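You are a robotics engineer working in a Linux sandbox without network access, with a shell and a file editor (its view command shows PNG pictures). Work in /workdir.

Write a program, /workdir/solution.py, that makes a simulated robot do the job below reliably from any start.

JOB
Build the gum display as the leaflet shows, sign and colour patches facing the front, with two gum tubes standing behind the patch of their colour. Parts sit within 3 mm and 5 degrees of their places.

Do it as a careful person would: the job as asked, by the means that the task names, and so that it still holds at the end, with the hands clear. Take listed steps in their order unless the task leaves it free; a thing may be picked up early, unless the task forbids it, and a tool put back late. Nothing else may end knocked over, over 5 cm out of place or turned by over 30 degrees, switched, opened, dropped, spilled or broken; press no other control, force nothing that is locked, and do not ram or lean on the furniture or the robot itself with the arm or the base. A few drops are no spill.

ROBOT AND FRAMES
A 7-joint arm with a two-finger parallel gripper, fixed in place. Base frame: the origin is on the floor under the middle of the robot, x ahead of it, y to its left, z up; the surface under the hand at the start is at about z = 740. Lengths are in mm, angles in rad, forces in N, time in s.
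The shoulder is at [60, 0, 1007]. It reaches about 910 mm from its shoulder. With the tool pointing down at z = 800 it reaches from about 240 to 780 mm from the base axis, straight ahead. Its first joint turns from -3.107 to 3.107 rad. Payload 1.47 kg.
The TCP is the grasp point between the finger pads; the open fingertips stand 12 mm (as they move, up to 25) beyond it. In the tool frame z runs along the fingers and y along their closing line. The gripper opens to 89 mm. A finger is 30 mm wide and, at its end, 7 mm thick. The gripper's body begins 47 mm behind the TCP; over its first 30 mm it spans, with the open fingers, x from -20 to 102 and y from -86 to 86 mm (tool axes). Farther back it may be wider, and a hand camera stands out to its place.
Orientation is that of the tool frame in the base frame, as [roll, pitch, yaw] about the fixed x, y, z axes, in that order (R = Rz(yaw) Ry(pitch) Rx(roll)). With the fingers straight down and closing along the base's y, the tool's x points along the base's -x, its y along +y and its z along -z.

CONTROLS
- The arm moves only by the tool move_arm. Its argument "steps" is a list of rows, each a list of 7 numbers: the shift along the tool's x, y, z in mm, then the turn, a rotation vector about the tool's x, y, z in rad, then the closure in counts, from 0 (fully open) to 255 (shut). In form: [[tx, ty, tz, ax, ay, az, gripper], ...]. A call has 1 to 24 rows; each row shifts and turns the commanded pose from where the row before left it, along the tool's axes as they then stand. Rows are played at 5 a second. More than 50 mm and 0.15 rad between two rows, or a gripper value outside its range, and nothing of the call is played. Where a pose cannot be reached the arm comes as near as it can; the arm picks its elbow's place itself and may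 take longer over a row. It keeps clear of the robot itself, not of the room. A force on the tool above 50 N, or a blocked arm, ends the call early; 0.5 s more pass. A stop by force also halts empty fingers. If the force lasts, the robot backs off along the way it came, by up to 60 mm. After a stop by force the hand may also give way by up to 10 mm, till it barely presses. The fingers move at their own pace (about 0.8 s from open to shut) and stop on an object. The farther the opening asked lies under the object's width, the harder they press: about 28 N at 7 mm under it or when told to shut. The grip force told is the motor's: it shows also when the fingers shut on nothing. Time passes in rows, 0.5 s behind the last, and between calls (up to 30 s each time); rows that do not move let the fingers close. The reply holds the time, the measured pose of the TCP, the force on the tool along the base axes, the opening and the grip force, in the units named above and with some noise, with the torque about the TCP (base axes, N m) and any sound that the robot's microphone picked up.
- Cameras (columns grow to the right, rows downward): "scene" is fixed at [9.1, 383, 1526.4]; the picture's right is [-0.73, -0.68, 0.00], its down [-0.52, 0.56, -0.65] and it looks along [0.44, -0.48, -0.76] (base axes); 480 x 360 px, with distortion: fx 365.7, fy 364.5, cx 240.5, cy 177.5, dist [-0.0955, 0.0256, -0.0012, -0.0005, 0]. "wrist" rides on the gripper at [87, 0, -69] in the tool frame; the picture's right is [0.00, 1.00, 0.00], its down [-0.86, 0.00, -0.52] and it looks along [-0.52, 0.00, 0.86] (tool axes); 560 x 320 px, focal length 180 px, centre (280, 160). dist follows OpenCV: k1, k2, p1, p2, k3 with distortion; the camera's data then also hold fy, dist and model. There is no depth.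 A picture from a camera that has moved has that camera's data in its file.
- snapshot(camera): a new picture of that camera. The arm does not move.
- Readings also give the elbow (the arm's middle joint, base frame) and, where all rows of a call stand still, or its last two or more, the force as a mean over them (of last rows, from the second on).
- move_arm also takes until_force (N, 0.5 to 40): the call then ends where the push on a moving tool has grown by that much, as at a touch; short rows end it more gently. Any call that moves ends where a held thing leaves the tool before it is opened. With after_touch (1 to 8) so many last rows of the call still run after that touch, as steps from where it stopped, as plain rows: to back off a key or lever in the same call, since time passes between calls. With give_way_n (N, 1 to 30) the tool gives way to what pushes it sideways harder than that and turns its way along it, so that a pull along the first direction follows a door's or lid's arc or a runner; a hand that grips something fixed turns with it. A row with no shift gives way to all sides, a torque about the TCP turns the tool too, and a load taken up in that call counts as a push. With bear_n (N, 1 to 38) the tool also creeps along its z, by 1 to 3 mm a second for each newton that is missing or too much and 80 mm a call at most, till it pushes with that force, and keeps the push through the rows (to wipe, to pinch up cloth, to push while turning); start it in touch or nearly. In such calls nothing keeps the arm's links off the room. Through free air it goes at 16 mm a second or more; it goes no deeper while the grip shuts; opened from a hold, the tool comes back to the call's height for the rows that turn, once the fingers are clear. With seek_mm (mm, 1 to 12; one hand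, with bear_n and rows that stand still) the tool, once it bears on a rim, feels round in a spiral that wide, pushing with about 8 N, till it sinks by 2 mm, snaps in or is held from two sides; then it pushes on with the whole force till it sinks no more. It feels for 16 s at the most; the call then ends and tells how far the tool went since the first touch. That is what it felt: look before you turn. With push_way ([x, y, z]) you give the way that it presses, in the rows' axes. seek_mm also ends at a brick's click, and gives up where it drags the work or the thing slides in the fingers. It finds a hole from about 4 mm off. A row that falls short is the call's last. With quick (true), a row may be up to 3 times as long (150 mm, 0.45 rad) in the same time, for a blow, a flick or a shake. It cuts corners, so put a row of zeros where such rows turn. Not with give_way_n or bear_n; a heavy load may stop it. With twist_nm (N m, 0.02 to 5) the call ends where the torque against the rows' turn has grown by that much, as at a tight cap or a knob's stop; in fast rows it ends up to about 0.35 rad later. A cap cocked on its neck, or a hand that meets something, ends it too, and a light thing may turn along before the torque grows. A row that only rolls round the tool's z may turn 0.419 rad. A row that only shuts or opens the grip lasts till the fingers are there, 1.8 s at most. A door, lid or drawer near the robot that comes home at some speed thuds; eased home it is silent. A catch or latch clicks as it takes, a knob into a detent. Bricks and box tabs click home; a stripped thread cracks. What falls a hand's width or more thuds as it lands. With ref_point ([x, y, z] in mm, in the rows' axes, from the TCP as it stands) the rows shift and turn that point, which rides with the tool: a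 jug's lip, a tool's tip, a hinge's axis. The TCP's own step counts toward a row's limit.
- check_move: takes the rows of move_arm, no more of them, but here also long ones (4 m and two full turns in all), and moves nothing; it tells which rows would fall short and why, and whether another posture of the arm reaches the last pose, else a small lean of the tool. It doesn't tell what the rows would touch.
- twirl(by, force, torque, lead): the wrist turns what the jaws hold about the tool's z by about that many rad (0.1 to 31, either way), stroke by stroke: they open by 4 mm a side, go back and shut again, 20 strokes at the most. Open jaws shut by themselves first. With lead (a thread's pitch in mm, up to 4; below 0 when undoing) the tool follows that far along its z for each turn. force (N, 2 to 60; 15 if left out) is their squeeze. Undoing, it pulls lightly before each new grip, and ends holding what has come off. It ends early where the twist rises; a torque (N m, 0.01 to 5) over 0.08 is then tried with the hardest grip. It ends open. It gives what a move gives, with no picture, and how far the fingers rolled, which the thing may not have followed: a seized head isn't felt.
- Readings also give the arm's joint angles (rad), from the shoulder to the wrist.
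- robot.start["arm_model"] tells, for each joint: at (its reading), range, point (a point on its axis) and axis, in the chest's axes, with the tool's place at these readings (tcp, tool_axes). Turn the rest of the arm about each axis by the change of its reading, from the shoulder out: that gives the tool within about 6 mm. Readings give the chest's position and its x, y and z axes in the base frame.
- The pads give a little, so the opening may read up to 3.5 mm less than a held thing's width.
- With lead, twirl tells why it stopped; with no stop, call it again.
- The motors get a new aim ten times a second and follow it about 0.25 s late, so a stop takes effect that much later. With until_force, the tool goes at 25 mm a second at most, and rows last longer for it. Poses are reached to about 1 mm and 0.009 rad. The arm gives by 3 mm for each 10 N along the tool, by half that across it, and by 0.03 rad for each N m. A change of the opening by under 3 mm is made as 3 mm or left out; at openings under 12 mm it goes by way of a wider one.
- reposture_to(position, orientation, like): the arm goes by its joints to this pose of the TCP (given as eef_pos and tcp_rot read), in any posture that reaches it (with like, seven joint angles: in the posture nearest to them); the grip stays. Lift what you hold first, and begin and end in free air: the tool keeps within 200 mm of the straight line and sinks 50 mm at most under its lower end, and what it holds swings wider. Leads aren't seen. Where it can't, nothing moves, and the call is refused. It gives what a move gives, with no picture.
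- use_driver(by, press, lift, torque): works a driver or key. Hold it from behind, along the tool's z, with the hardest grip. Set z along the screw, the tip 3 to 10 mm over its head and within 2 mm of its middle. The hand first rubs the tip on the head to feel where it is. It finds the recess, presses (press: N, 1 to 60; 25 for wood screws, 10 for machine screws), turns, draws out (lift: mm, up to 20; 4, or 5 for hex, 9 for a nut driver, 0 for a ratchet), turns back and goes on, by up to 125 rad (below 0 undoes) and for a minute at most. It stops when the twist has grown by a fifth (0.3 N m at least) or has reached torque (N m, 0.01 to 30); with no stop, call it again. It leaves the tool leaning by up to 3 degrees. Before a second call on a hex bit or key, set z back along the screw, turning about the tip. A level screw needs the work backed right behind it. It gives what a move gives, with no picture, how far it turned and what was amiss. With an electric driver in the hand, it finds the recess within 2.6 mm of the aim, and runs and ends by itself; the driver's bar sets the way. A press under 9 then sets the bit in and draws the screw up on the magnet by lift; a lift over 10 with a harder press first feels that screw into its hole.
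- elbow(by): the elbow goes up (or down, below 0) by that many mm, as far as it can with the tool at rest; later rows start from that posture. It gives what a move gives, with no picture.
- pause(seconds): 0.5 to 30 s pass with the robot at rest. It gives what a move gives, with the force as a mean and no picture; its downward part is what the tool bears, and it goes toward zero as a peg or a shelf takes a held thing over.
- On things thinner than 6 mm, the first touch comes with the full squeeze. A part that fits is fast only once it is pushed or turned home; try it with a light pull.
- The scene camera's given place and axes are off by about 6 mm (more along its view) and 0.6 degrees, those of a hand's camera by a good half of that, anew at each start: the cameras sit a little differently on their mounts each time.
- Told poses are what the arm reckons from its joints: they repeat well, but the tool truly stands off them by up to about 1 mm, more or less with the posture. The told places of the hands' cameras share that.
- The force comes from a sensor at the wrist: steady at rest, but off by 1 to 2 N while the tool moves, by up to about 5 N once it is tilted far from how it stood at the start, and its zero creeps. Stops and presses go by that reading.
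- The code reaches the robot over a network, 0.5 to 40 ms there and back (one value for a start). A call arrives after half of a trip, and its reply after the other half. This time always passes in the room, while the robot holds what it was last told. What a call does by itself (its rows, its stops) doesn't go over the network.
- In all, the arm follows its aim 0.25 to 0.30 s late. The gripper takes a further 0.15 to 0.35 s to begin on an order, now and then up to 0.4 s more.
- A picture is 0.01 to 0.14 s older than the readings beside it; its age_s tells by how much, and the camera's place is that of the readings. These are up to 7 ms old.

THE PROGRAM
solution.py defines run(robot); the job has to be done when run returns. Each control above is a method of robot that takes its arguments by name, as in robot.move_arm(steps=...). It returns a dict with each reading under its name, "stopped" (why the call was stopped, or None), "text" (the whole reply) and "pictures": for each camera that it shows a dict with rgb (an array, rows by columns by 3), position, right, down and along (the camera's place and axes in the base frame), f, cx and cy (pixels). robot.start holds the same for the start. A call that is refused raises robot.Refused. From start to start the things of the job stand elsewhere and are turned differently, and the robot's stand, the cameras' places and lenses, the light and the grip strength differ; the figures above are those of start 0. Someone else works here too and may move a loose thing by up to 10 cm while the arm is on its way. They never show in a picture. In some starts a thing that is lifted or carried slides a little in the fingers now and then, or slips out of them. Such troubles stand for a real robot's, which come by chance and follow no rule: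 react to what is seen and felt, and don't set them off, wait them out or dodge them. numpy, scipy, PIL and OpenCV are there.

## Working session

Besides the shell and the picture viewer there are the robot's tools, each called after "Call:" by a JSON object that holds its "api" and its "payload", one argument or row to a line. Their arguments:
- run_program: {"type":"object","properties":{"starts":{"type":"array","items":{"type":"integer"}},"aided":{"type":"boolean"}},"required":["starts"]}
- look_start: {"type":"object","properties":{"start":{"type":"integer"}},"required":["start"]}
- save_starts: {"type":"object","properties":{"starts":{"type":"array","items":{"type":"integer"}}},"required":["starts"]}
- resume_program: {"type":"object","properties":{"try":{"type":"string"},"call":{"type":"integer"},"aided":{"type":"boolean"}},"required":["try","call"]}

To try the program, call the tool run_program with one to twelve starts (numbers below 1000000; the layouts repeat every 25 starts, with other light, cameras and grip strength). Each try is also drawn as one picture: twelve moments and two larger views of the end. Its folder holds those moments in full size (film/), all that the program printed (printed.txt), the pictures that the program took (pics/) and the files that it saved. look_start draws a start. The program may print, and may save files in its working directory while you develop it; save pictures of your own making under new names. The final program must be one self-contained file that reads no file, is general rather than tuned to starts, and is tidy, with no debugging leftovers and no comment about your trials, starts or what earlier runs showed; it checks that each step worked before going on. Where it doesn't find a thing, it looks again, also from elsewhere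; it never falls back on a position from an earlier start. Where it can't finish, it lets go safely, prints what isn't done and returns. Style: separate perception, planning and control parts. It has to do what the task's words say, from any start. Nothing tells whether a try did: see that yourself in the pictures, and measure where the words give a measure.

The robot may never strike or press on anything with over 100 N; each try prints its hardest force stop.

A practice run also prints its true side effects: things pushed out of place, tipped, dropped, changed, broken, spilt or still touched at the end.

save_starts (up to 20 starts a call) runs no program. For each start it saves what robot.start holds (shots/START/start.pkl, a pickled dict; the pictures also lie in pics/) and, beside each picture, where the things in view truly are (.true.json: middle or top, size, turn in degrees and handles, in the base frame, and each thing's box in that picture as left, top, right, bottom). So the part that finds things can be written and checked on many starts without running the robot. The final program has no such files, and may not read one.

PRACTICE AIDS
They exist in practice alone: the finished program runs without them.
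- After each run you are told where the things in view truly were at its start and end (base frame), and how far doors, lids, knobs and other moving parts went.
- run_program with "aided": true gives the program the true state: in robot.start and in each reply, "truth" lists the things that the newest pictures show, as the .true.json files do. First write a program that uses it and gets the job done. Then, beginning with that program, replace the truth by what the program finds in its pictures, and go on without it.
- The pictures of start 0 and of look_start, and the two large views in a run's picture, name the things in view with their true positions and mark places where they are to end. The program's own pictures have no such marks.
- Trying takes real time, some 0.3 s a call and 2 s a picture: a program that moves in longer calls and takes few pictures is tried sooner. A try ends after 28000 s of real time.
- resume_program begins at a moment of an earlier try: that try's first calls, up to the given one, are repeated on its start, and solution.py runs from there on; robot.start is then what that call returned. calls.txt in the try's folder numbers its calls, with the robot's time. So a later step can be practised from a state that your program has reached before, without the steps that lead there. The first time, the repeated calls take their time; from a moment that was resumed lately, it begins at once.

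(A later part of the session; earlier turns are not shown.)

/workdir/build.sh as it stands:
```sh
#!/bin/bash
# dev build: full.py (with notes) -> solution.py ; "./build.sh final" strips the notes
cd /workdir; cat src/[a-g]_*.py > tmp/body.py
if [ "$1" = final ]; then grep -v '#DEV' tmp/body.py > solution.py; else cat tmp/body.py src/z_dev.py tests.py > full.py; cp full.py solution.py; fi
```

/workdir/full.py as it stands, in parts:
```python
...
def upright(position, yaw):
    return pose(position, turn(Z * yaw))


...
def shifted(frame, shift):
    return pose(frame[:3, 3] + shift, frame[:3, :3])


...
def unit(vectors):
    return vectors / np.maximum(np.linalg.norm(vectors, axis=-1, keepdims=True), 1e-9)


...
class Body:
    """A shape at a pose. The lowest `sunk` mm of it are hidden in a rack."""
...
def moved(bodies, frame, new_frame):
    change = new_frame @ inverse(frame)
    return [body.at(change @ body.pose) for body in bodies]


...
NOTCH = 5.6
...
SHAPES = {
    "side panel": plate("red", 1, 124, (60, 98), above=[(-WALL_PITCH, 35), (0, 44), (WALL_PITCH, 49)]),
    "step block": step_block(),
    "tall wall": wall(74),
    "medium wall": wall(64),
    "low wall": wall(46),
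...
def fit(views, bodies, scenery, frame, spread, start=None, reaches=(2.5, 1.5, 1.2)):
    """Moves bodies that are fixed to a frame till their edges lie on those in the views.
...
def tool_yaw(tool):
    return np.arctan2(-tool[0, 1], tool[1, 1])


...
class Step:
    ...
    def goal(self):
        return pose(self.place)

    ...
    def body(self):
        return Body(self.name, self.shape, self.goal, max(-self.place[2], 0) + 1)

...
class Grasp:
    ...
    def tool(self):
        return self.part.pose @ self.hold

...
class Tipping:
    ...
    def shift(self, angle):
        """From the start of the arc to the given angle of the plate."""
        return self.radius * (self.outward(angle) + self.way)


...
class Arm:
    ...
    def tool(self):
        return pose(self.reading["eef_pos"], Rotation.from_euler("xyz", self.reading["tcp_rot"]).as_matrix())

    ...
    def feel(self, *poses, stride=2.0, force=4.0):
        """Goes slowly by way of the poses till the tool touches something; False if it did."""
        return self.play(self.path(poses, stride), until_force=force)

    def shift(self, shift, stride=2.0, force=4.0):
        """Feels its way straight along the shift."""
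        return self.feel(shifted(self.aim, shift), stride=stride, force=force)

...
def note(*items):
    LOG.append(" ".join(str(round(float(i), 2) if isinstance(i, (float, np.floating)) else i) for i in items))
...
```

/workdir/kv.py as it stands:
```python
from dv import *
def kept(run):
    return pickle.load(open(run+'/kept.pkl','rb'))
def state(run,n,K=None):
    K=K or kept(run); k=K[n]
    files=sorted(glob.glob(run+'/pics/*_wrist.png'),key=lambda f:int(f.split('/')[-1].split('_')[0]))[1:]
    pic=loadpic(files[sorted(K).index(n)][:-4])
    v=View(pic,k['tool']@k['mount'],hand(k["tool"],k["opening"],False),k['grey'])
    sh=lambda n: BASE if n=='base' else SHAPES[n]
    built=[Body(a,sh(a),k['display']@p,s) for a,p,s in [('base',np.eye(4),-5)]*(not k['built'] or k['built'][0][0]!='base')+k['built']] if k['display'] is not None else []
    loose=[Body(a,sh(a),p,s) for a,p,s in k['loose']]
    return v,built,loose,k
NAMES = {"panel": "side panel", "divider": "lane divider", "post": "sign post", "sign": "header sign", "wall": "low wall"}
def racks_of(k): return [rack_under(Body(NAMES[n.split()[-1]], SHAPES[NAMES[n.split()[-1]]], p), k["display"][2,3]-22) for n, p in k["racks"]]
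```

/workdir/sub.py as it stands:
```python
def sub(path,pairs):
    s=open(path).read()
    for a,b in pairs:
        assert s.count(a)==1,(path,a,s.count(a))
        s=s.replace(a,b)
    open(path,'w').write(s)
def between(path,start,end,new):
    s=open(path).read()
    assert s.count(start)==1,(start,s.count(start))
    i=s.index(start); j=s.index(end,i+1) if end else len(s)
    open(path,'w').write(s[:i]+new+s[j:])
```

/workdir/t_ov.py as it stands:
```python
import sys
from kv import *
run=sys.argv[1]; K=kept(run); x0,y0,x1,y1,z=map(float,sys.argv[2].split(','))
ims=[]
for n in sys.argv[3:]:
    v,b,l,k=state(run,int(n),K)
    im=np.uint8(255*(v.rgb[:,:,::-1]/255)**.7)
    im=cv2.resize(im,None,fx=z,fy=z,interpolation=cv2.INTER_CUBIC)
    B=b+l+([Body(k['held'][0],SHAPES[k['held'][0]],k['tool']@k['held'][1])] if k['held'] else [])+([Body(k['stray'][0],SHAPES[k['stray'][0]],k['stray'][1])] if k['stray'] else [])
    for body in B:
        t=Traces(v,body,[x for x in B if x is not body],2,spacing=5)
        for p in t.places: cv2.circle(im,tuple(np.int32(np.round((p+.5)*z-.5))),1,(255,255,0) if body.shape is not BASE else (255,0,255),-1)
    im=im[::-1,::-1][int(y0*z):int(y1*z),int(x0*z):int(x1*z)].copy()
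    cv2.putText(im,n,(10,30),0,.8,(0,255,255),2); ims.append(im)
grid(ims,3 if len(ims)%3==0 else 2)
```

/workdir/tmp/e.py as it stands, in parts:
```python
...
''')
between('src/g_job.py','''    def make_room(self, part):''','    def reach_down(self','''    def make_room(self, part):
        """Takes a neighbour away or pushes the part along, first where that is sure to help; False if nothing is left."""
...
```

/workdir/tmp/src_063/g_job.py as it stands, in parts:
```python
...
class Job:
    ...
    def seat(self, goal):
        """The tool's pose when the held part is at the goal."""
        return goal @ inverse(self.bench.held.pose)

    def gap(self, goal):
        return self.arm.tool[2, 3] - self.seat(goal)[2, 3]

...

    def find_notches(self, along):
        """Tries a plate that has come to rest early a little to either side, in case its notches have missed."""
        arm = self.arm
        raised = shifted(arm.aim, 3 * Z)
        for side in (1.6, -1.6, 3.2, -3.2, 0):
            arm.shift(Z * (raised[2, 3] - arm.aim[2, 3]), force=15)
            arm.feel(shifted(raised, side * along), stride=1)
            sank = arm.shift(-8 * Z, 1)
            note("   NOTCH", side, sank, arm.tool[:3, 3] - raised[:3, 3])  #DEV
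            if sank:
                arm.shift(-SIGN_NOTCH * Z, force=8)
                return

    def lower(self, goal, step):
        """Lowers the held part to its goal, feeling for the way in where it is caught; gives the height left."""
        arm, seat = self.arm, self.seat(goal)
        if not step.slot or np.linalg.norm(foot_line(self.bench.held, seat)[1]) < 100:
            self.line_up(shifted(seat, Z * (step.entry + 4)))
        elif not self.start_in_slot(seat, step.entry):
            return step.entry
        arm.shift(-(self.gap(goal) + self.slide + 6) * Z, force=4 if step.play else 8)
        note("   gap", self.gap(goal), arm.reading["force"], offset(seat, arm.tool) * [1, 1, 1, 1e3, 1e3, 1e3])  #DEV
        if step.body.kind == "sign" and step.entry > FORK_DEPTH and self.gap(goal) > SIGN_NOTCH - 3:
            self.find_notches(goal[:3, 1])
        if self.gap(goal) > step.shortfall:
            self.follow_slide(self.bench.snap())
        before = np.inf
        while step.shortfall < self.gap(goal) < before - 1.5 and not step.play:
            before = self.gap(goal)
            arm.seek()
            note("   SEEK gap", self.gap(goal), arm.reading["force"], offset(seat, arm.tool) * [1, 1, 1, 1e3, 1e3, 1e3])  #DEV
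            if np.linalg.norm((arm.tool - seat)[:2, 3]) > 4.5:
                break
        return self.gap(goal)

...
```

View /workdir/tmp/a.png

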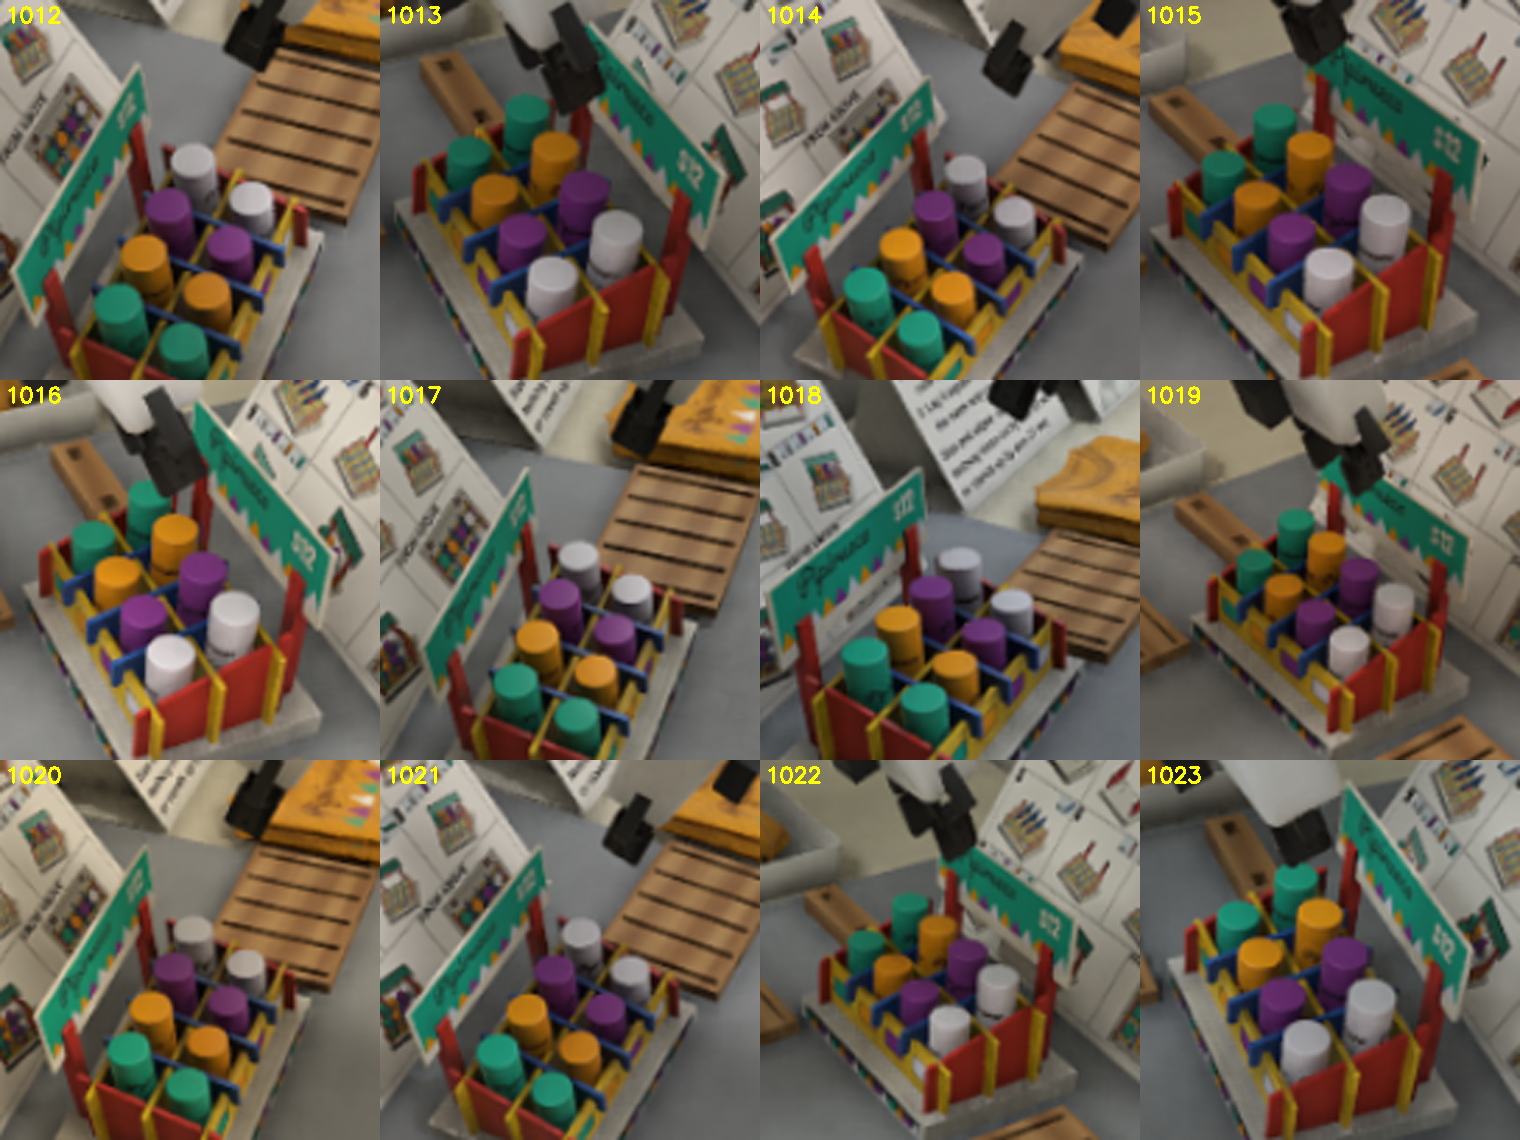

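```bash
cd /workdir && export OMP_NUM_THREADS=1; awk '/===== sign post \[ 76.  75/{p=1} p' runs/064_start1019/log.txt | grep "snap" | head -8 | tr '\n' ' '; n=$(awk '/===== sign post \[ 76.  75/{p=1} p' runs/064_start1019/log.txt | grep "snap" | awk '{print $2}' | sed -n '2p;5p;6p' | tr '\n' ' '); python3 t_ov.py runs/064_start1019 200,100,360,300,3.5 $n
```

```text
   snap 381    snap 385    snap 390    snap 393    snap 396    snap 402    snap 409    snap 414 
```

View /workdir/tmp/a.png

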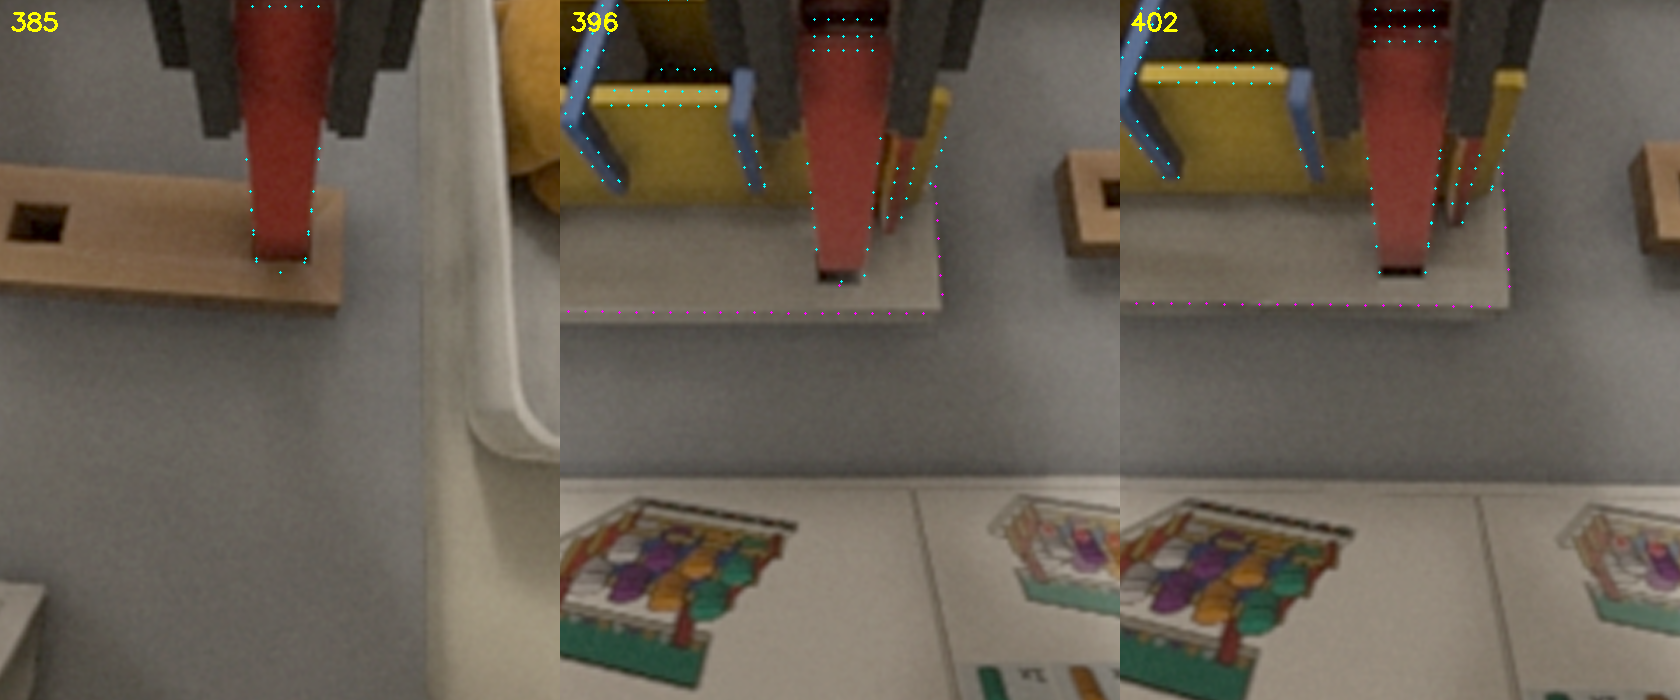

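```bash
cd /workdir && export OMP_NUM_THREADS=1 OPENBLAS_NUM_THREADS=1; cat > t_post.py <<'E'
from kv import *
import sys,re
for r in sys.argv[1:]:
    try: K=kept(r)
    except Exception: continue
    L=open(r+'/log.txt').read().split('\n')
    for n,k in K.items():
        if k['held'] and k['held'][0]=='sign post':
            i=L.index('   snap %d'%n)
            nxt=L[i+1:i+4]
            if not any(l.startswith('   held') for l in nxt if True) or nxt[0].startswith('   held'): continue
            if not nxt[0].startswith('   slide'): continue
            sl=float(nxt[0].split()[1])
            v,b,l,k=state(r,n,K); tool=k['tool']
            held=Body('sign post',SHAPES['sign post'],tool@k['held'][1])
            out=[]
            for piv,spread in ((held.position,(0.01,1,.1,.004,.01,.006)),(tool[:3,3],(0.3,1,.1,.004,.03,.006)),(tool[:3,3],(0.3,1,.1,.004,.06,.006))):
                frame=upright(piv,tool_yaw(tool))
                res=fit([v],[held],b+l,frame,spread,reaches=(5,4,2.5,1.5,1.2))
                new=moved([held],frame,res.pose)[0]
                out.append('%s %.2f'%(((new.position-held.position)@frame[:3,:3]).round(1),res.support))
            g=next((x for x in L[i:] if x.startswith('   gap')),'')
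            print(r[5:],n,'slide',sl,' | '.join(out),g[3:13],g.split(']')[-2][-45:-20] if g else '')
E
python3 t_post.py runs/064_start1019 runs/064_start101[2-6] runs/063_start100[0-5]; grep -A12 "===== sign post" runs/0[3-6]*/log.txt | grep "slide [1-9]" | cut -c1-80
```

```text
064_start1019 366 slide 0.0 [-0.   0.1 -0. ] 0.52 | [-3.9 -0.1  0.2] 0.80 | [-4.  -0.2  0.2] 0.79 gap -0.04   [ 0.72  0.14  0.
064_start1019 396 slide 8.75 [-0.  -0.2  0. ] 0.70 | [-0.5 -0.1  0.1] 0.72 | [-0.5 -0.1  0. ] 0.69 gap 12.97   [  2.77  -0.11 -12.7  
064_start1019 409 slide 8.75 [-0.  -0.4 -0. ] 0.59 | [ 4.6 -0.5 -0.1] 0.55 | [ 4.7 -0.5 -0. ] 0.55 gap 12.15   [  2.27   0.67 -11.95 
064_start1019 421 slide 8.75 [-0.  -0.1 -0. ] 0.60 | [-1.2 -0.1  0. ] 0.66 | [-2.7 -0.2  0.1] 0.67 gap 11.46   [  2.37  -0.58 -11.23 
064_start1019 437 slide 8.25 [ 0.   0.2 -0. ] 0.64 | [-4.9  0.6  0.3] 0.55 | [-5.2  0.6  0.3] 0.54 gap 14.42   [  2.84   0.12 -14.16 
064_start1019 450 slide 8.0 [-0.   0.1 -0. ] 0.39 | [-4.2  0.2  0.1] 0.37 | [-4.3  0.2  0.1] 0.37 gap 14.11   [  2.48  -0.12 -13.9  
064_start1019 543 slide -0.25 [ 0.  -0.2  0. ] 0.40 | [-2.2 -0.3  0.1] 0.46 | [-2.3 -0.3  0.1] 0.46 gap 0.24 [  [ 0.11 -0.28 -0.
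064_start1012 334 slide 0.0 [0.  0.1 0. ] 0.63 | [-4.9  0.1  0.1] 0.58 | [-5.   0.1  0.1] 0.58 gap -0.16   [ 0.44  0.32  0.
064_start1012 357 slide 0.0 [-0.   0.1 -0. ] 0.58 | [-4.2  0.   0.1] 0.84 | [-4.2  0.   0.1] 0.84 gap 0.14 [  [ 0.03 -0.11 -0.
064_start1013 489 slide 0.0 [-0.   0.1 -0. ] 0.67 | [-3.4  0.1 -0. ] 0.77 | [-3.4  0.1 -0. ] 0.77 gap -0.1 [  [ 0.96 -0.05  0.
064_start1013 509 slide 0.0 [-0.  -0.1 -0. ] 0.64 | [-0.5 -0.1 -0. ] 0.77 | [-0.5 -0.1 -0. ] 0.77 gap -0.01   [ 0.58 -0.56  0.
064_start1014 320 slide 0.25 [-0.   0.1 -0. ] 0.65 | [-3.5  0.1 -0. ] 0.77 | [-3.5  0.1 -0. ] 0.77 gap 0.02 [  [ 0.94  0.11 -0.
064_start1014 346 slide 0.25 [-0.   0.1 -0. ] 0.73 | [-3.7  0.1  0. ] 0.78 | [-3.7  0.1  0. ] 0.78 gap -0.08   [ 0.67 -0.38  0.
064_start1015 333 slide 0.0 [0. 0. 0.] 0.78 | [-3.9 -0.  -0. ] 0.67 | [-4.  -0.1 -0. ] 0.73 gap -0.63   [ 1.3   0.24  0.
064_start1015 354 slide -0.5 [ 0.  -0.2  0. ] 0.72 | [-1.9  0.1 -0. ] 0.68 | [-1.9  0.1 -0. ] 0.68 gap -0.11   [ 1.69  0.33  0.
064_start1016 377 slide 0.0 [-0.  0. -0.] 0.71 | [-4.8  0.   0.1] 0.71 | [-4.8  0.   0.1] 0.71 gap 0.12 [  [ 1.26  0.53 -0.
064_start1016 399 slide 0.0 [-0.  -0.1 -0. ] 0.69 | [-2.8  0.1  0. ] 0.74 | [-2.8  0.1  0. ] 0.75 gap 0.17 [  [ 1.11 -0.97 -0.
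063_start1000 325 slide 0.0 [-0. -0. -0.] 0.79 | [-3.3 -0.   0. ] 0.93 | [-3.4 -0.   0. ] 0.93 gap 0.04 [  [ 0.9   0.2  -0.
063_start1000 346 slide 0.0 [-0.  0. -0.] 0.67 | [ 0.  0. -0.] 0.67 | [ 0.  0. -0.] 0.67 gap 0.18 [  [ 0.79 -0.25 -0.
063_start1001 305 slide 0.0 [-0.   0.2 -0. ] 0.58 | [-5.   0.1  0.1] 0.84 | [-5.   0.1  0.1] 0.84 gap 0.24 [  [ 0.88  0.02 -0.
063_start1001 325 slide 0.0 [-0.   0.1 -0. ] 0.58 | [-2.9  0.   0. ] 0.57 | [-3. -0.  0.] 0.57 gap 0.4 [0  [ 0.12 -0.51 -0.
063_start1002 315 slide 0.0 [ 0. -0. -0.] 0.58 | [-2.1  0.1 -0. ] 0.52 | [-2.1  0.1 -0. ] 0.54 gap 0.02 [  [ 1.28  0.05  0.
063_start1002 337 slide 0.25 [ 0.   0.1 -0. ] 0.54 | [ 0.4  0.1 -0. ] 0.44 | [ 0.4  0.1 -0. ] 0.42 gap -0.41   [ 0.67 -0.23  0.
063_start1003 321 slide 0.0 [0.  0.2 0. ] 0.65 | [-2.7  0.2 -0. ] 0.64 | [-2.7  0.2 -0. ] 0.64 gap -0.24   [ 0.39  0.2   0.
063_start1003 346 slide 0.0 [0.  0.1 0. ] 0.71 | [ 0.4  0.1 -0. ] 0.71 | [ 0.4  0.1 -0. ] 0.71 gap -0.13   [ 0.4  -0.08  0.
063_start1004 372 slide -0.5 [-0.   0.3 -0. ] 0.65 | [-4.6  0.4 -0. ] 0.79 | [-4.6  0.4 -0. ] 0.79 gap 0.12 [  [ 0.84 -0.2  -0.
063_start1004 394 slide 0.0 [-0.  -0.3 -0. ] 0.74 | [-4.6 -0.3  0. ] 0.78 | [-4.7 -0.4  0. ] 0.78 gap 0.0 [0  [ 1.11 -0.56 -0.
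063_start1005 328 slide 0.0 [-0.   0.1 -0. ] 0.71 | [-3.3  0.2 -0. ] 0.81 | [-3.3  0.2 -0. ] 0.81 gap -0.3 [  [ 0.98  0.2   0.
063_start1005 348 slide 0.0 [-0.  0. -0.] 0.80 | [-2.8  0.  -0. ] 0.80 | [-2.8  0.  -0. ] 0.80 gap -0.2 [  [ 0.49 -0.32  0.
runs/030_start7/log.txt-   slide 1.25 0.87 0.84
runs/036_start11/log.txt-   slide 14.0 0.75 3.02
runs/036_start11/log.txt-   slide 14.0 0.6 3.11
runs/036_start14/log.txt-   slide 1.0 0.75 0.91
runs/038_start118/log.txt-   slide 1.75 0.69 1.03
runs/038_start118/log.txt-   slide 1.75 0.72 1.07
runs/040_start205/log.txt-   slide 2.0 0.81 1.15
runs/040_start205/log.txt-   slide 2.0 0.78 1.14
runs/040_start206/log.txt-   slide 1.75 0.86 1.3
runs/040_start206/log.txt-   slide 1.75 0.88 1.34
runs/058_start317/log.txt-   slide 2.25 0.88 1.64
runs/058_start317/log.txt-   slide 2.5 0.83 1.66
runs/059_start316/log.txt-   slide 11.0 0.55 2.39
runs/059_start316/log.txt-   slide 11.0 0.72 3.04
runs/064_start1019/log.txt-   slide 8.75 0.41 1.42
runs/064_start1019/log.txt-   slide 12.0 0.35 1.54
```

```bash
cd /workdir && sed -n '1,62p;85,125p' tmp/l1013.txt
```

```text
===== side panel [  0. -95. -14.] call 62
grasp 64 [ 5.    0.   73.15] width 5.0 from [ 0.  0. -1.] to [-0. -0. -1.] [0. 0. 1.] [15. 15.]
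   at grasp [-0.37  0.17 -0.54 -1.4   2.38  6.24]
   held [0.6  0.06 0.   0.89 0.07 2.89] 0.7 65
SOUND 72 ] | elbow: [220.1, 10.0, 1257.9] | joints allow a turn about the tool's z of: [3.665, -3.142] | chest position: [-0.0, -0.1, 1007.2] | chest axes: [[1.0, 0.0, 0.0], [0.0, 1.0, 0.000
   stopped: 72 stopped in row 6: the held thing left the tool [610.1 160.4 930.9] [0.0, -0.2, -0.3] 0.0
SETBACK it slipped out of the fingers
DROPPED at [610.1 160.4 930.9] from [647.86 105.15 754.  ]
move error [ 1.56  1.02 -0.39  2.55 -1.7  -0.08]
unwound [0.267, -0.394, 0.026, 2.105, 0.012, 1.429, 0.035] None
move error [0.01 1.42 0.28 1.41 2.   0.43]
base [(0.99, 153), (0.88, 134), (0.77, 132)]
   display [ 0.39 -0.14  0.  ] 1.39 0.99 153
move error [-1.4   0.05  0.34 -1.59  0.    3.36]
    best (0.96, 278)
    best (0.94, 247)
found side panel [ -23.68 -166.14   -3.41   64.23    6.01    9.96] [660.77  89.85 789.2 ]
unwound [0.192, -0.396, 0.017, 2.107, 0.01, 1.431, 0.019] None
grasp 114 [ 5.    0.   73.15] width 5.0 from [ 0.  0. -1.] to [ 0.  0. -1.] [0. 0. 1.] [15. 15.]
   at grasp [-0.29  0.31 -0.25 -0.24 -2.58 -2.69]
   held [ 0.64 -0.11 -0.   -2.41  0.07  2.5 ] 0.72 68
   slide 0.0 0.84 0.0
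   display [-0.33  0.79  0.  ] -1.6 0.94 325
   held [-0.09 -0.19 -0.02  0.7  -0.24 -1.03] 0.66 67
   stopped: 129 stopped in row 17: touch [593.5 185.9 842.8] [0.5, 0.1, 0.2] 4.7
   dipped [  0.88  -0.21 -12.02  -8.88  42.4    0.11] [0.5, 0.1, 0.2] [0.01, 0.01, 0.0]
   entered [ -4.    -0.3  -10.02  -3.92  46.39   2.02] [3.6, 1.3, 0.9] [0.03, -0.21, -0.06]
   stopped: 141 stopped in row 7: touch [592.3 184.7 831. ] [1.1, 0.1, 1.0] 4.7
   gap 0.22 [1.1, 0.1, 1.0] [-0.81 -0.23 -0.22 -1.88  0.39  1.85]
   display [-0.26  0.24  0.  ] 0.5 0.96 247
   placed [-0.14 -0.24  0.36  2.62  2.21  0.06] 0.71 59 [0.5  0.98 0.92]
===== side panel [  0.  95. -14.] call 145
unwound [0.307, -0.398, 0.035, 2.108, 0.012, 1.424, 0.037] None
grasp 150 [-46.3    0.    65.05] width 5.0 from [-0.33  0.53 -0.78] to [ 0.18  0.18 -0.97] [0. 0. 1.] 
move error [ 0.84 -0.69 -1.78 -7.57  0.91 -1.43]
   at grasp [-0.12  0.24 -0.06 -1.75 -2.06  3.25]
SETBACK the fingers did not close on it
unwound [0.075, -0.4, 0.002, 2.108, 0.003, 1.433, 0.01] None
base [(0.87, 142), (0.78, 131), (0.6, 107)]
   display [-0.23 -1.27  0.  ] 1.43 0.98 141
    best (0.87, 207)
found side panel [ -23.52 -158.52   -2.5    65.92    1.95    4.4 ] [652.45  90.17 788.94]
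unwound [0.202, -0.401, 0.012, 2.112, 0.003, 1.426, 0.024] None
grasp 185 [-46.3    0.    65.05] width 5.0 from [-0.27  0.59 -0.76] to [ 0.18  0.18 -0.97] [0. 0. 1.] 
move error [ 0.7   0.2  -1.82 -4.21  5.55 -3.73]
   at grasp [ 0.78 -0.05 -0.01  0.62  2.02 -2.13]
   held [-0.41  0.11  0.   -0.03 -0.05 -1.85] 0.56 95
   held [-0.02 -0.24 -0.01  0.5  -0.09 -0.34] 0.64 87
   dipped [ 0.92  0.03 -3.32  0.01 41.17  3.46] [0.5, -0.3, -0.9] [0.05, 0.07, 0.03]
   stopped: 207 stopped in row 6: touch [618.7  75.  823.7] [-0.3, -0.8, 1.1] 4.7
   gap 1.34 [-0.3, -0.8, 1.1] [ 4.18  1.02 -0.24  0.24 13.16 -1.3 ]
SETBACK it had to be moved before it could be taken the right way
unwound [0.131, -0.403, 0.01, 2.112, 0.002, 1.431, 0.017] None
base [(0.88, 143), (0.81, 136), (0.62, 111)]
   display [-0.   -0.33  0.  ] -1.02 0.99 141
    best (0.87, 200)
    rise 4.82
    tilt 5.56 200 114 0.87 0.51
found side panel [  -3.6  -187.65  -10.59    0.96   -5.48   -0.04] [650.5  108.64 809.64]
grasp 232 [ 5.    0.   73.15] width 5.0 from [ 0.06  0.08 -1.  ] to [ 0.  0. -1.] [0. 0. 1.] [15. 15.]
   at grasp [ 0.93  0.39  0.25  5.31 -1.94 -4.41]
   held [-0.28 -0.06 -0.01  2.8  -0.07  2.35] 0.68 66
grasp 381 [24.    0.   39.42] width 5.0 from [ 0.  0. -1.] to [ 0.  0. -1.] [0. 0. 1.] [4.82 2.54]
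   at grasp [ 0.82 -0.21  0.14 -0.88 -0.58 -5.95]
   held [ 0.59 -0.17  0.    0.08  0.13 -0.05] 0.9 36
   slide 0.75 0.44 0.09
   display [-1.21 -0.68  0.  ] 2.83 0.81 528
   held [ 0.07  0.06  0.01 -0.68  0.23  1.02] 0.83 42
   stopped: 400 stopped in row 17: touch [540.1 265.7 862.6] [-1.0, -1.8, -0.8] 4.7
   gap 21.89 [-1.0, -1.8, -0.8] [ -0.11   0.58 -21.89   1.19  -2.06  -3.46]
   slide 0.25 0.57 0.04
   SEEK gap -0.31 [0.5, 5.7, 8.3] [-2.5   1.39  0.31  7.18  3.99 17.53]
move error [  5.27  -4.61  -8.16   0.9   18.9  -16.12]
   display [-0.94 -1.15  0.  ] -4.82 0.8 515
   placed [ 0.02  0.32  0.01  1.22  0.06 -0.76] 0.41 34 [0.25 0.58 0.56]
   stopped: 410 stopped in row 18: touch [539.1 264.  893.4] [0.3, -0.7, 0.6] 0.0
   PRESS True 20.35
SETBACK it does not sit in its place
unwound [0.513, -0.377, 0.012, 2.091, 0.003, 1.429, 0.068] None
base [(0.41, 71), (0.39, 70), (0.44, 73)]
   display [1.16 0.06 0.  ] 0.88 0.87 269
    best (0.9, 211)
    rise -20.7
    tilt 7.37 211 153 0.9 0.63
found lane divider [ 2.69  0.31 48.9  -0.46 -7.35 -0.51] [522.23 247.62 844.16]
grasp 432 [24.    0.   39.42] width 5.0 from [ 0.1   0.08 -0.99] to [ 0.  0. -1.] [0. 0. 1.] [4.82 5.8 ]
   at grasp [ 0.82 -0.26 -0.18  0.57  1.21  2.96]
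   held [ 1.83 -0.03  0.01 -0.13  0.18  0.89] 0.81 35
   slide 0.0 0.66 0.0
   display [-1.02  0.11  0.  ] -1.0 0.81 511
   held [ 0.05 -0.05  0.01  0.1   0.18 -0.71] 0.82 41
   stopped: 446 stopped in row 17: touch [541.4 266.2 863.5] [0.3, -0.9, -0.4] 4.7
   gap 22.72 [0.3, -0.9, -0.4] [  0.58   0.06 -22.72   1.73  -0.85  -0.57]
   slide 0.0 0.55 0.0
   stopped: 448 stopped in row 2: it sank and bears again, or is held from two sides [542.1 266.9 841.7] [-1.8, -1.7, 0.9] 5.2
   SEEK gap 0.92 [-1.8, -1.7, 0.9] [  1.55   0.07  -0.91   6.74 -23.85   0.5 ]
move error [-1.69 -0.2  -0.07  0.    0.    0.  ]
   display [ 1.05 -0.02  0.  ] -3.03 0.84 522
   placed [ 0.14 -0.06 -0.15  0.67 -0.52 -1.33] 0.58 52 [0.25 0.95 0.91]
===== lane divider [  0.  -47.5  30. ] call 453
grasp 455 [24.    0.   39.42] width 5.0 from [ 0.  0. -1.] to [ 0.  0. -1.] [0. 0. 1.] [4.82 2.63]
   at grasp [ 1.04  0.11  0.24 -3.77  3.11 -2.09]
   held [ 0.29 -0.08  0.   -0.8   0.07  1.33] 0.81 37
```

```bash
cd /workdir && python3 - <<'E'
from sub import *
between('src/g_job.py','    def find_notches(','    def lower(','''    def try_beside(self, stride):
        """Tries a part that has come to rest early a little to either side, in case it has missed its way in."""
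        arm = self.arm
        raised = shifted(arm.aim, 3 * Z)
        for side in (1, -1, 2, -2, 0):
            arm.shift(Z * (raised[2, 3] - arm.aim[2, 3]), force=15)
            arm.feel(shifted(raised, side * stride), stride=1)
            sank = arm.shift(-8 * Z, 1)
            note("   NOTCH", side, sank, arm.tool[:3, 3] - raised[:3, 3])  #DEV
            if sank:
                arm.shift(-14 * Z, force=8)
                return

''')
sub('src/g_job.py',[('''            self.find_notches(goal[:3, 1])
''','''            self.try_beside(1.6 * goal[:3, 1])
        elif step.body.kind == "post" and step.slot_missed(self.gap(goal)):
            self.try_beside(2.4 * unit(seat[:3, 0] * (1, 1, 0)))
'''.replace('step.slot_missed(self.gap(goal))','not step.play and self.gap(goal) > step.shortfall'))])
E
./build.sh; grep -n "def lower" -A24 src/g_job.py
```

```text
355:    def lower(self, goal, step):
356-        """Lowers the held part to its goal, feeling for the way in where it is caught; gives the height left."""
357-        arm, seat = self.arm, self.seat(goal)
358-        if not step.slot or np.linalg.norm(foot_line(self.bench.held, seat)[1]) < 100:
359-            self.line_up(shifted(seat, Z * (step.entry + 4)))
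360-        elif not self.start_in_slot(seat, step.entry):
361-            return step.entry
362-        arm.shift(-(self.gap(goal) + self.slide + 6) * Z, force=4 if step.play else 8)
363-        note("   gap", self.gap(goal), arm.reading["force"], offset(seat, arm.tool) * [1, 1, 1, 1e3, 1e3, 1e3])  #DEV
364-        if step.body.kind == "sign" and step.entry > FORK_DEPTH and self.gap(goal) > SIGN_NOTCH - 3:
365-            self.try_beside(1.6 * goal[:3, 1])
366-        elif step.body.kind == "post" and not step.play and self.gap(goal) > step.shortfall:
367-            self.try_beside(2.4 * unit(seat[:3, 0] * (1, 1, 0)))
368-        if self.gap(goal) > step.shortfall:
369-            self.follow_slide(self.bench.snap())
370-        before = np.inf
371-        while step.shortfall < self.gap(goal) < before - 1.5 and not step.play:
372-            before = self.gap(goal)
373-            arm.seek()
374-            note("   SEEK gap", self.gap(goal), arm.reading["force"], offset(seat, arm.tool) * [1, 1, 1, 1e3, 1e3, 1e3])  #DEV
375-            if np.linalg.norm((arm.tool - seat)[:2, 3]) > 4.5:
376-                break
377-        return self.gap(goal)
378-
379-    def bring_down(self, goal):
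```

Call:
{"api": "run_program", "payload": {
  "starts": [1019],
  "aided": true
}}

```text
start 1019: the program ran to its end; ended at 1198 s after 786 calls; force stops 0; side effects: none; picture: runs/065_start1019/film.png
truly, at the start (base frame, mm): side panel middle [719.0, 175.0, 802.0], turned -45.0 degrees; side panel middle [800.0, 94.0, 802.0], turned -45.0 degrees; step block middle [409.0, 457.0, 763.0], turned -45.0 degrees; low wall middle [299.0, 309.0, 776.0], turned -45.0 degrees; medium wall middle [353.0, 363.0, 785.0], turned -45.0 degrees; tall wall middle [326.0, 336.0, 790.0], turned -45.0 degrees; lane divider middle [692.0, 202.0, 777.0], turned -45.0 degrees; lane divider middle [746.0, 148.0, 777.0], turned -45.0 degrees; lane divider middle [773.0, 121.0, 777.0], turned -45.0 degrees; sign post middle [435.0, 541.0, 820.0], turned -45.0 degrees; sign post middle [491.0, 484.0, 820.0], turned -45.0 degrees; header sign middle [380.0, 390.0, 789.0], turned -45.0 degrees; teal gum tube middle [605.0, 113.0, 787.0], turned -10.0 degrees; teal gum tube middle [605.0, 17.0, 787.0], turned -61.0 degrees; orange gum tube middle [708.0, 36.0, 787.0], turned 34.0 degrees; orange gum tube middle [509.0, 113.0, 787.0], turned -95.0 degrees
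truly, at the end (base frame, mm): side panel middle [661.0, 251.0, 806.0], turned -45.0 degrees; side panel middle [526.0, 385.0, 806.0], turned -45.0 degrees; step block middle [610.0, 335.0, 785.0], turned -45.0 degrees; low wall middle [559.0, 284.0, 794.0], turned -45.0 degrees; medium wall middle [593.0, 318.0, 803.0], turned -45.0 degrees; tall wall middle [628.0, 351.0, 808.0], turned -45.0 degrees; lane divider middle [560.0, 351.0, 825.0], turned -45.0 degrees; lane divider middle [593.0, 317.0, 825.0], turned -45.0 degrees; lane divider middle [627.0, 284.0, 825.0], turned -45.0 degrees; sign post middle [594.0, 425.0, 824.0], turned -46.0 degrees; sign post middle [700.0, 319.0, 824.0], turned -45.0 degrees; header sign middle [648.0, 372.0, 898.0], turned -45.0 degrees; teal gum tube middle [560.0, 384.0, 837.0], turned 68.0 degrees; teal gum tube middle [527.0, 350.0, 809.0], turned -18.0 degrees; orange gum tube middle [559.0, 317.0, 809.0], turned 110.0 degrees; orange gum tube middle [594.0, 350.0, 837.0], turned -14.0 degrees
purple gum tube: it slipped out of the fingers
white gum tube: it slipped out of the fingers
The display is built and stocked.
```

```bash
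cd /workdir; ls -l --time-style=full-iso runs/065_start1019/solution.py runs/065_start1019/log.txt runs/065_start1019/film.png src/g_job.py| cut -c30-; awk '/===== sign post/{p=1} /===== header/{p=0} p' runs/065_start1019/log.txt | grep -v "snap\|opened\|closed\|see " | cut -c1-150; grep "SETBACK\|^found\|DROPPED" runs/065_start1019/log.txt | tail -7
```

```text
505 1970-01-01 00:00:00.000000000 +0000 runs/065_start1019/film.png
414 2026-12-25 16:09:42.229473415 +0000 runs/065_start1019/log.txt
911 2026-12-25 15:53:34.201168347 +0000 runs/065_start1019/solution.py
107 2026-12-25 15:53:17.150158881 +0000 src/g_job.py
===== sign post [ 76. -75. -14.] call 330
grasp 334 [ -3.73   0.   129.71] width 16.0 from [ 0.11  0.11 -0.99] to [ 0.11  0.1  -0.99] [0. 0. 1.] [ 4.86 15.  ]
move error [ 1.06 -0.37 -1.07  0.99  5.3   3.03]
   at grasp [ 0.41 -0.25 -0.03  1.52  6.66 -3.26]
   held [ 0.26  0.01 -0.   -0.01  2.57  0.19] 0.51 25
   slide 7.75 0.52 1.28
   slide 8.0 0.41 1.58
   display [-1.07  1.11  0.  ] -5.17 0.86 336
   held [ 0.   -0.34  0.   -0.6  -2.4  -0.06] 0.61 28
   line up 0.65
   stopped: 357 stopped in row 8: touch [696.6 316.5 907.5] [-0.5, -0.3, 0.5] 16.0
   gap 13.82 [-0.5, -0.3, 0.5] [  2.2   -0.6  -13.64  -0.76   0.5    4.95]
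   NOTCH 1 True [ 1.9   1.52 -8.17]
   display [0.35 0.55 0.  ] 1.97 0.87 346
   placed [ 0.36 -0.08 -0.24  3.27  5.11  0.14] 0.89 36 [0.86 0.95 0.93]
   stopped: 370 stopped in row 8: touch [697.  317.  916.6] [-0.8, -0.4, 0.9] 0.0
   PRESS True 0.34
===== sign post [ 76.  75. -14.] call 371
grasp 375 [ -3.73   0.   129.71] width 16.0 from [ 0.11  0.11 -0.99] to [ 0.11  0.1  -0.99] [0. 0. 1.] [ 4.86 15.  ]
   at grasp [ 0.74  0.26  0.81  2.34  2.43 -2.55]
   held [ 0.3  -0.13 -0.    0.18  3.4  -0.22] 0.48 24
   slide 0.0 0.65 0.0
   display [-1.61 -1.27  0.  ] 12.49 0.87 457
   held [-0.01 -0.13 -0.01  0.56  0.51 -0.05] 0.45 25
   line up 0.71
   gap 0.04 [-2.3, -0.2, 6.9] [ 0.22  0.02 -0.    3.39  5.5   9.54]
   display [0.13 0.06 0.  ] 2.64 0.89 439
   placed [ 0.25  0.22 -0.18 -1.66  2.76 -0.26] 0.79 34 [0.73 0.95 0.85]
found step block [-32.71 228.79 -21.87   0.    -0.03  -0.09] [408.9  457.33 762.23]
SETBACK it slipped out of the fingers
DROPPED at [637.1 156.7 952.4] from [653.48  65.38 748.44]
found purple gum tube [ -99.74 -177.35  -21.92   -0.     -0.     88.75] [647.4  122.02 786.2 ]
SETBACK it slipped out of the fingers
DROPPED at [580.9 139.1 943.9] from [557.53  65.44 748.3 ]
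found white gum tube [-157.93 -132.29  -22.01   -0.     -0.     43.62] [574.13 113.11 786.11]
```

```bash
cd /workdir && ./build.sh final && python3 t_unused.py; grep -n "note(\|DEV\|open(" solution.py; awk 'length>120' solution.py | wc -l; wc -l solution.py; python3 -c "import ast;ast.parse(open('solution.py').read())"; diff -r src tmp/src_063 && echo same
```

```text
once: ['__len__']
UNDEFINED top self
UNDEFINED top points
UNDEFINED top up
UNDEFINED top normals
UNDEFINED top levels
0
2676 solution.py
diff -r src/g_job.py tmp/src_063/g_job.py
342,343c342,343
<     def try_beside(self, stride):
<         """Tries a part that has come to rest early a little to either side, in case it has missed its way in."""
---
>     def find_notches(self, along):
>         """Tries a plate that has come to rest early a little to either side, in case its notches have missed."""
346c346
<         for side in (1, -1, 2, -2, 0):
---
>         for side in (1.6, -1.6, 3.2, -3.2, 0):
348c348
<             arm.feel(shifted(raised, side * stride), stride=1)
---
>             arm.feel(shifted(raised, side * along), stride=1)
352c352
<                 arm.shift(-14 * Z, force=8)
---
>                 arm.shift(-SIGN_NOTCH * Z, force=8)
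365,367c365
<             self.try_beside(1.6 * goal[:3, 1])
<         elif step.body.kind == "post" and not step.play and self.gap(goal) > step.shortfall:
<             self.try_beside(2.4 * unit(seat[:3, 0] * (1, 1, 0)))
---
>             self.find_notches(goal[:3, 1])
```

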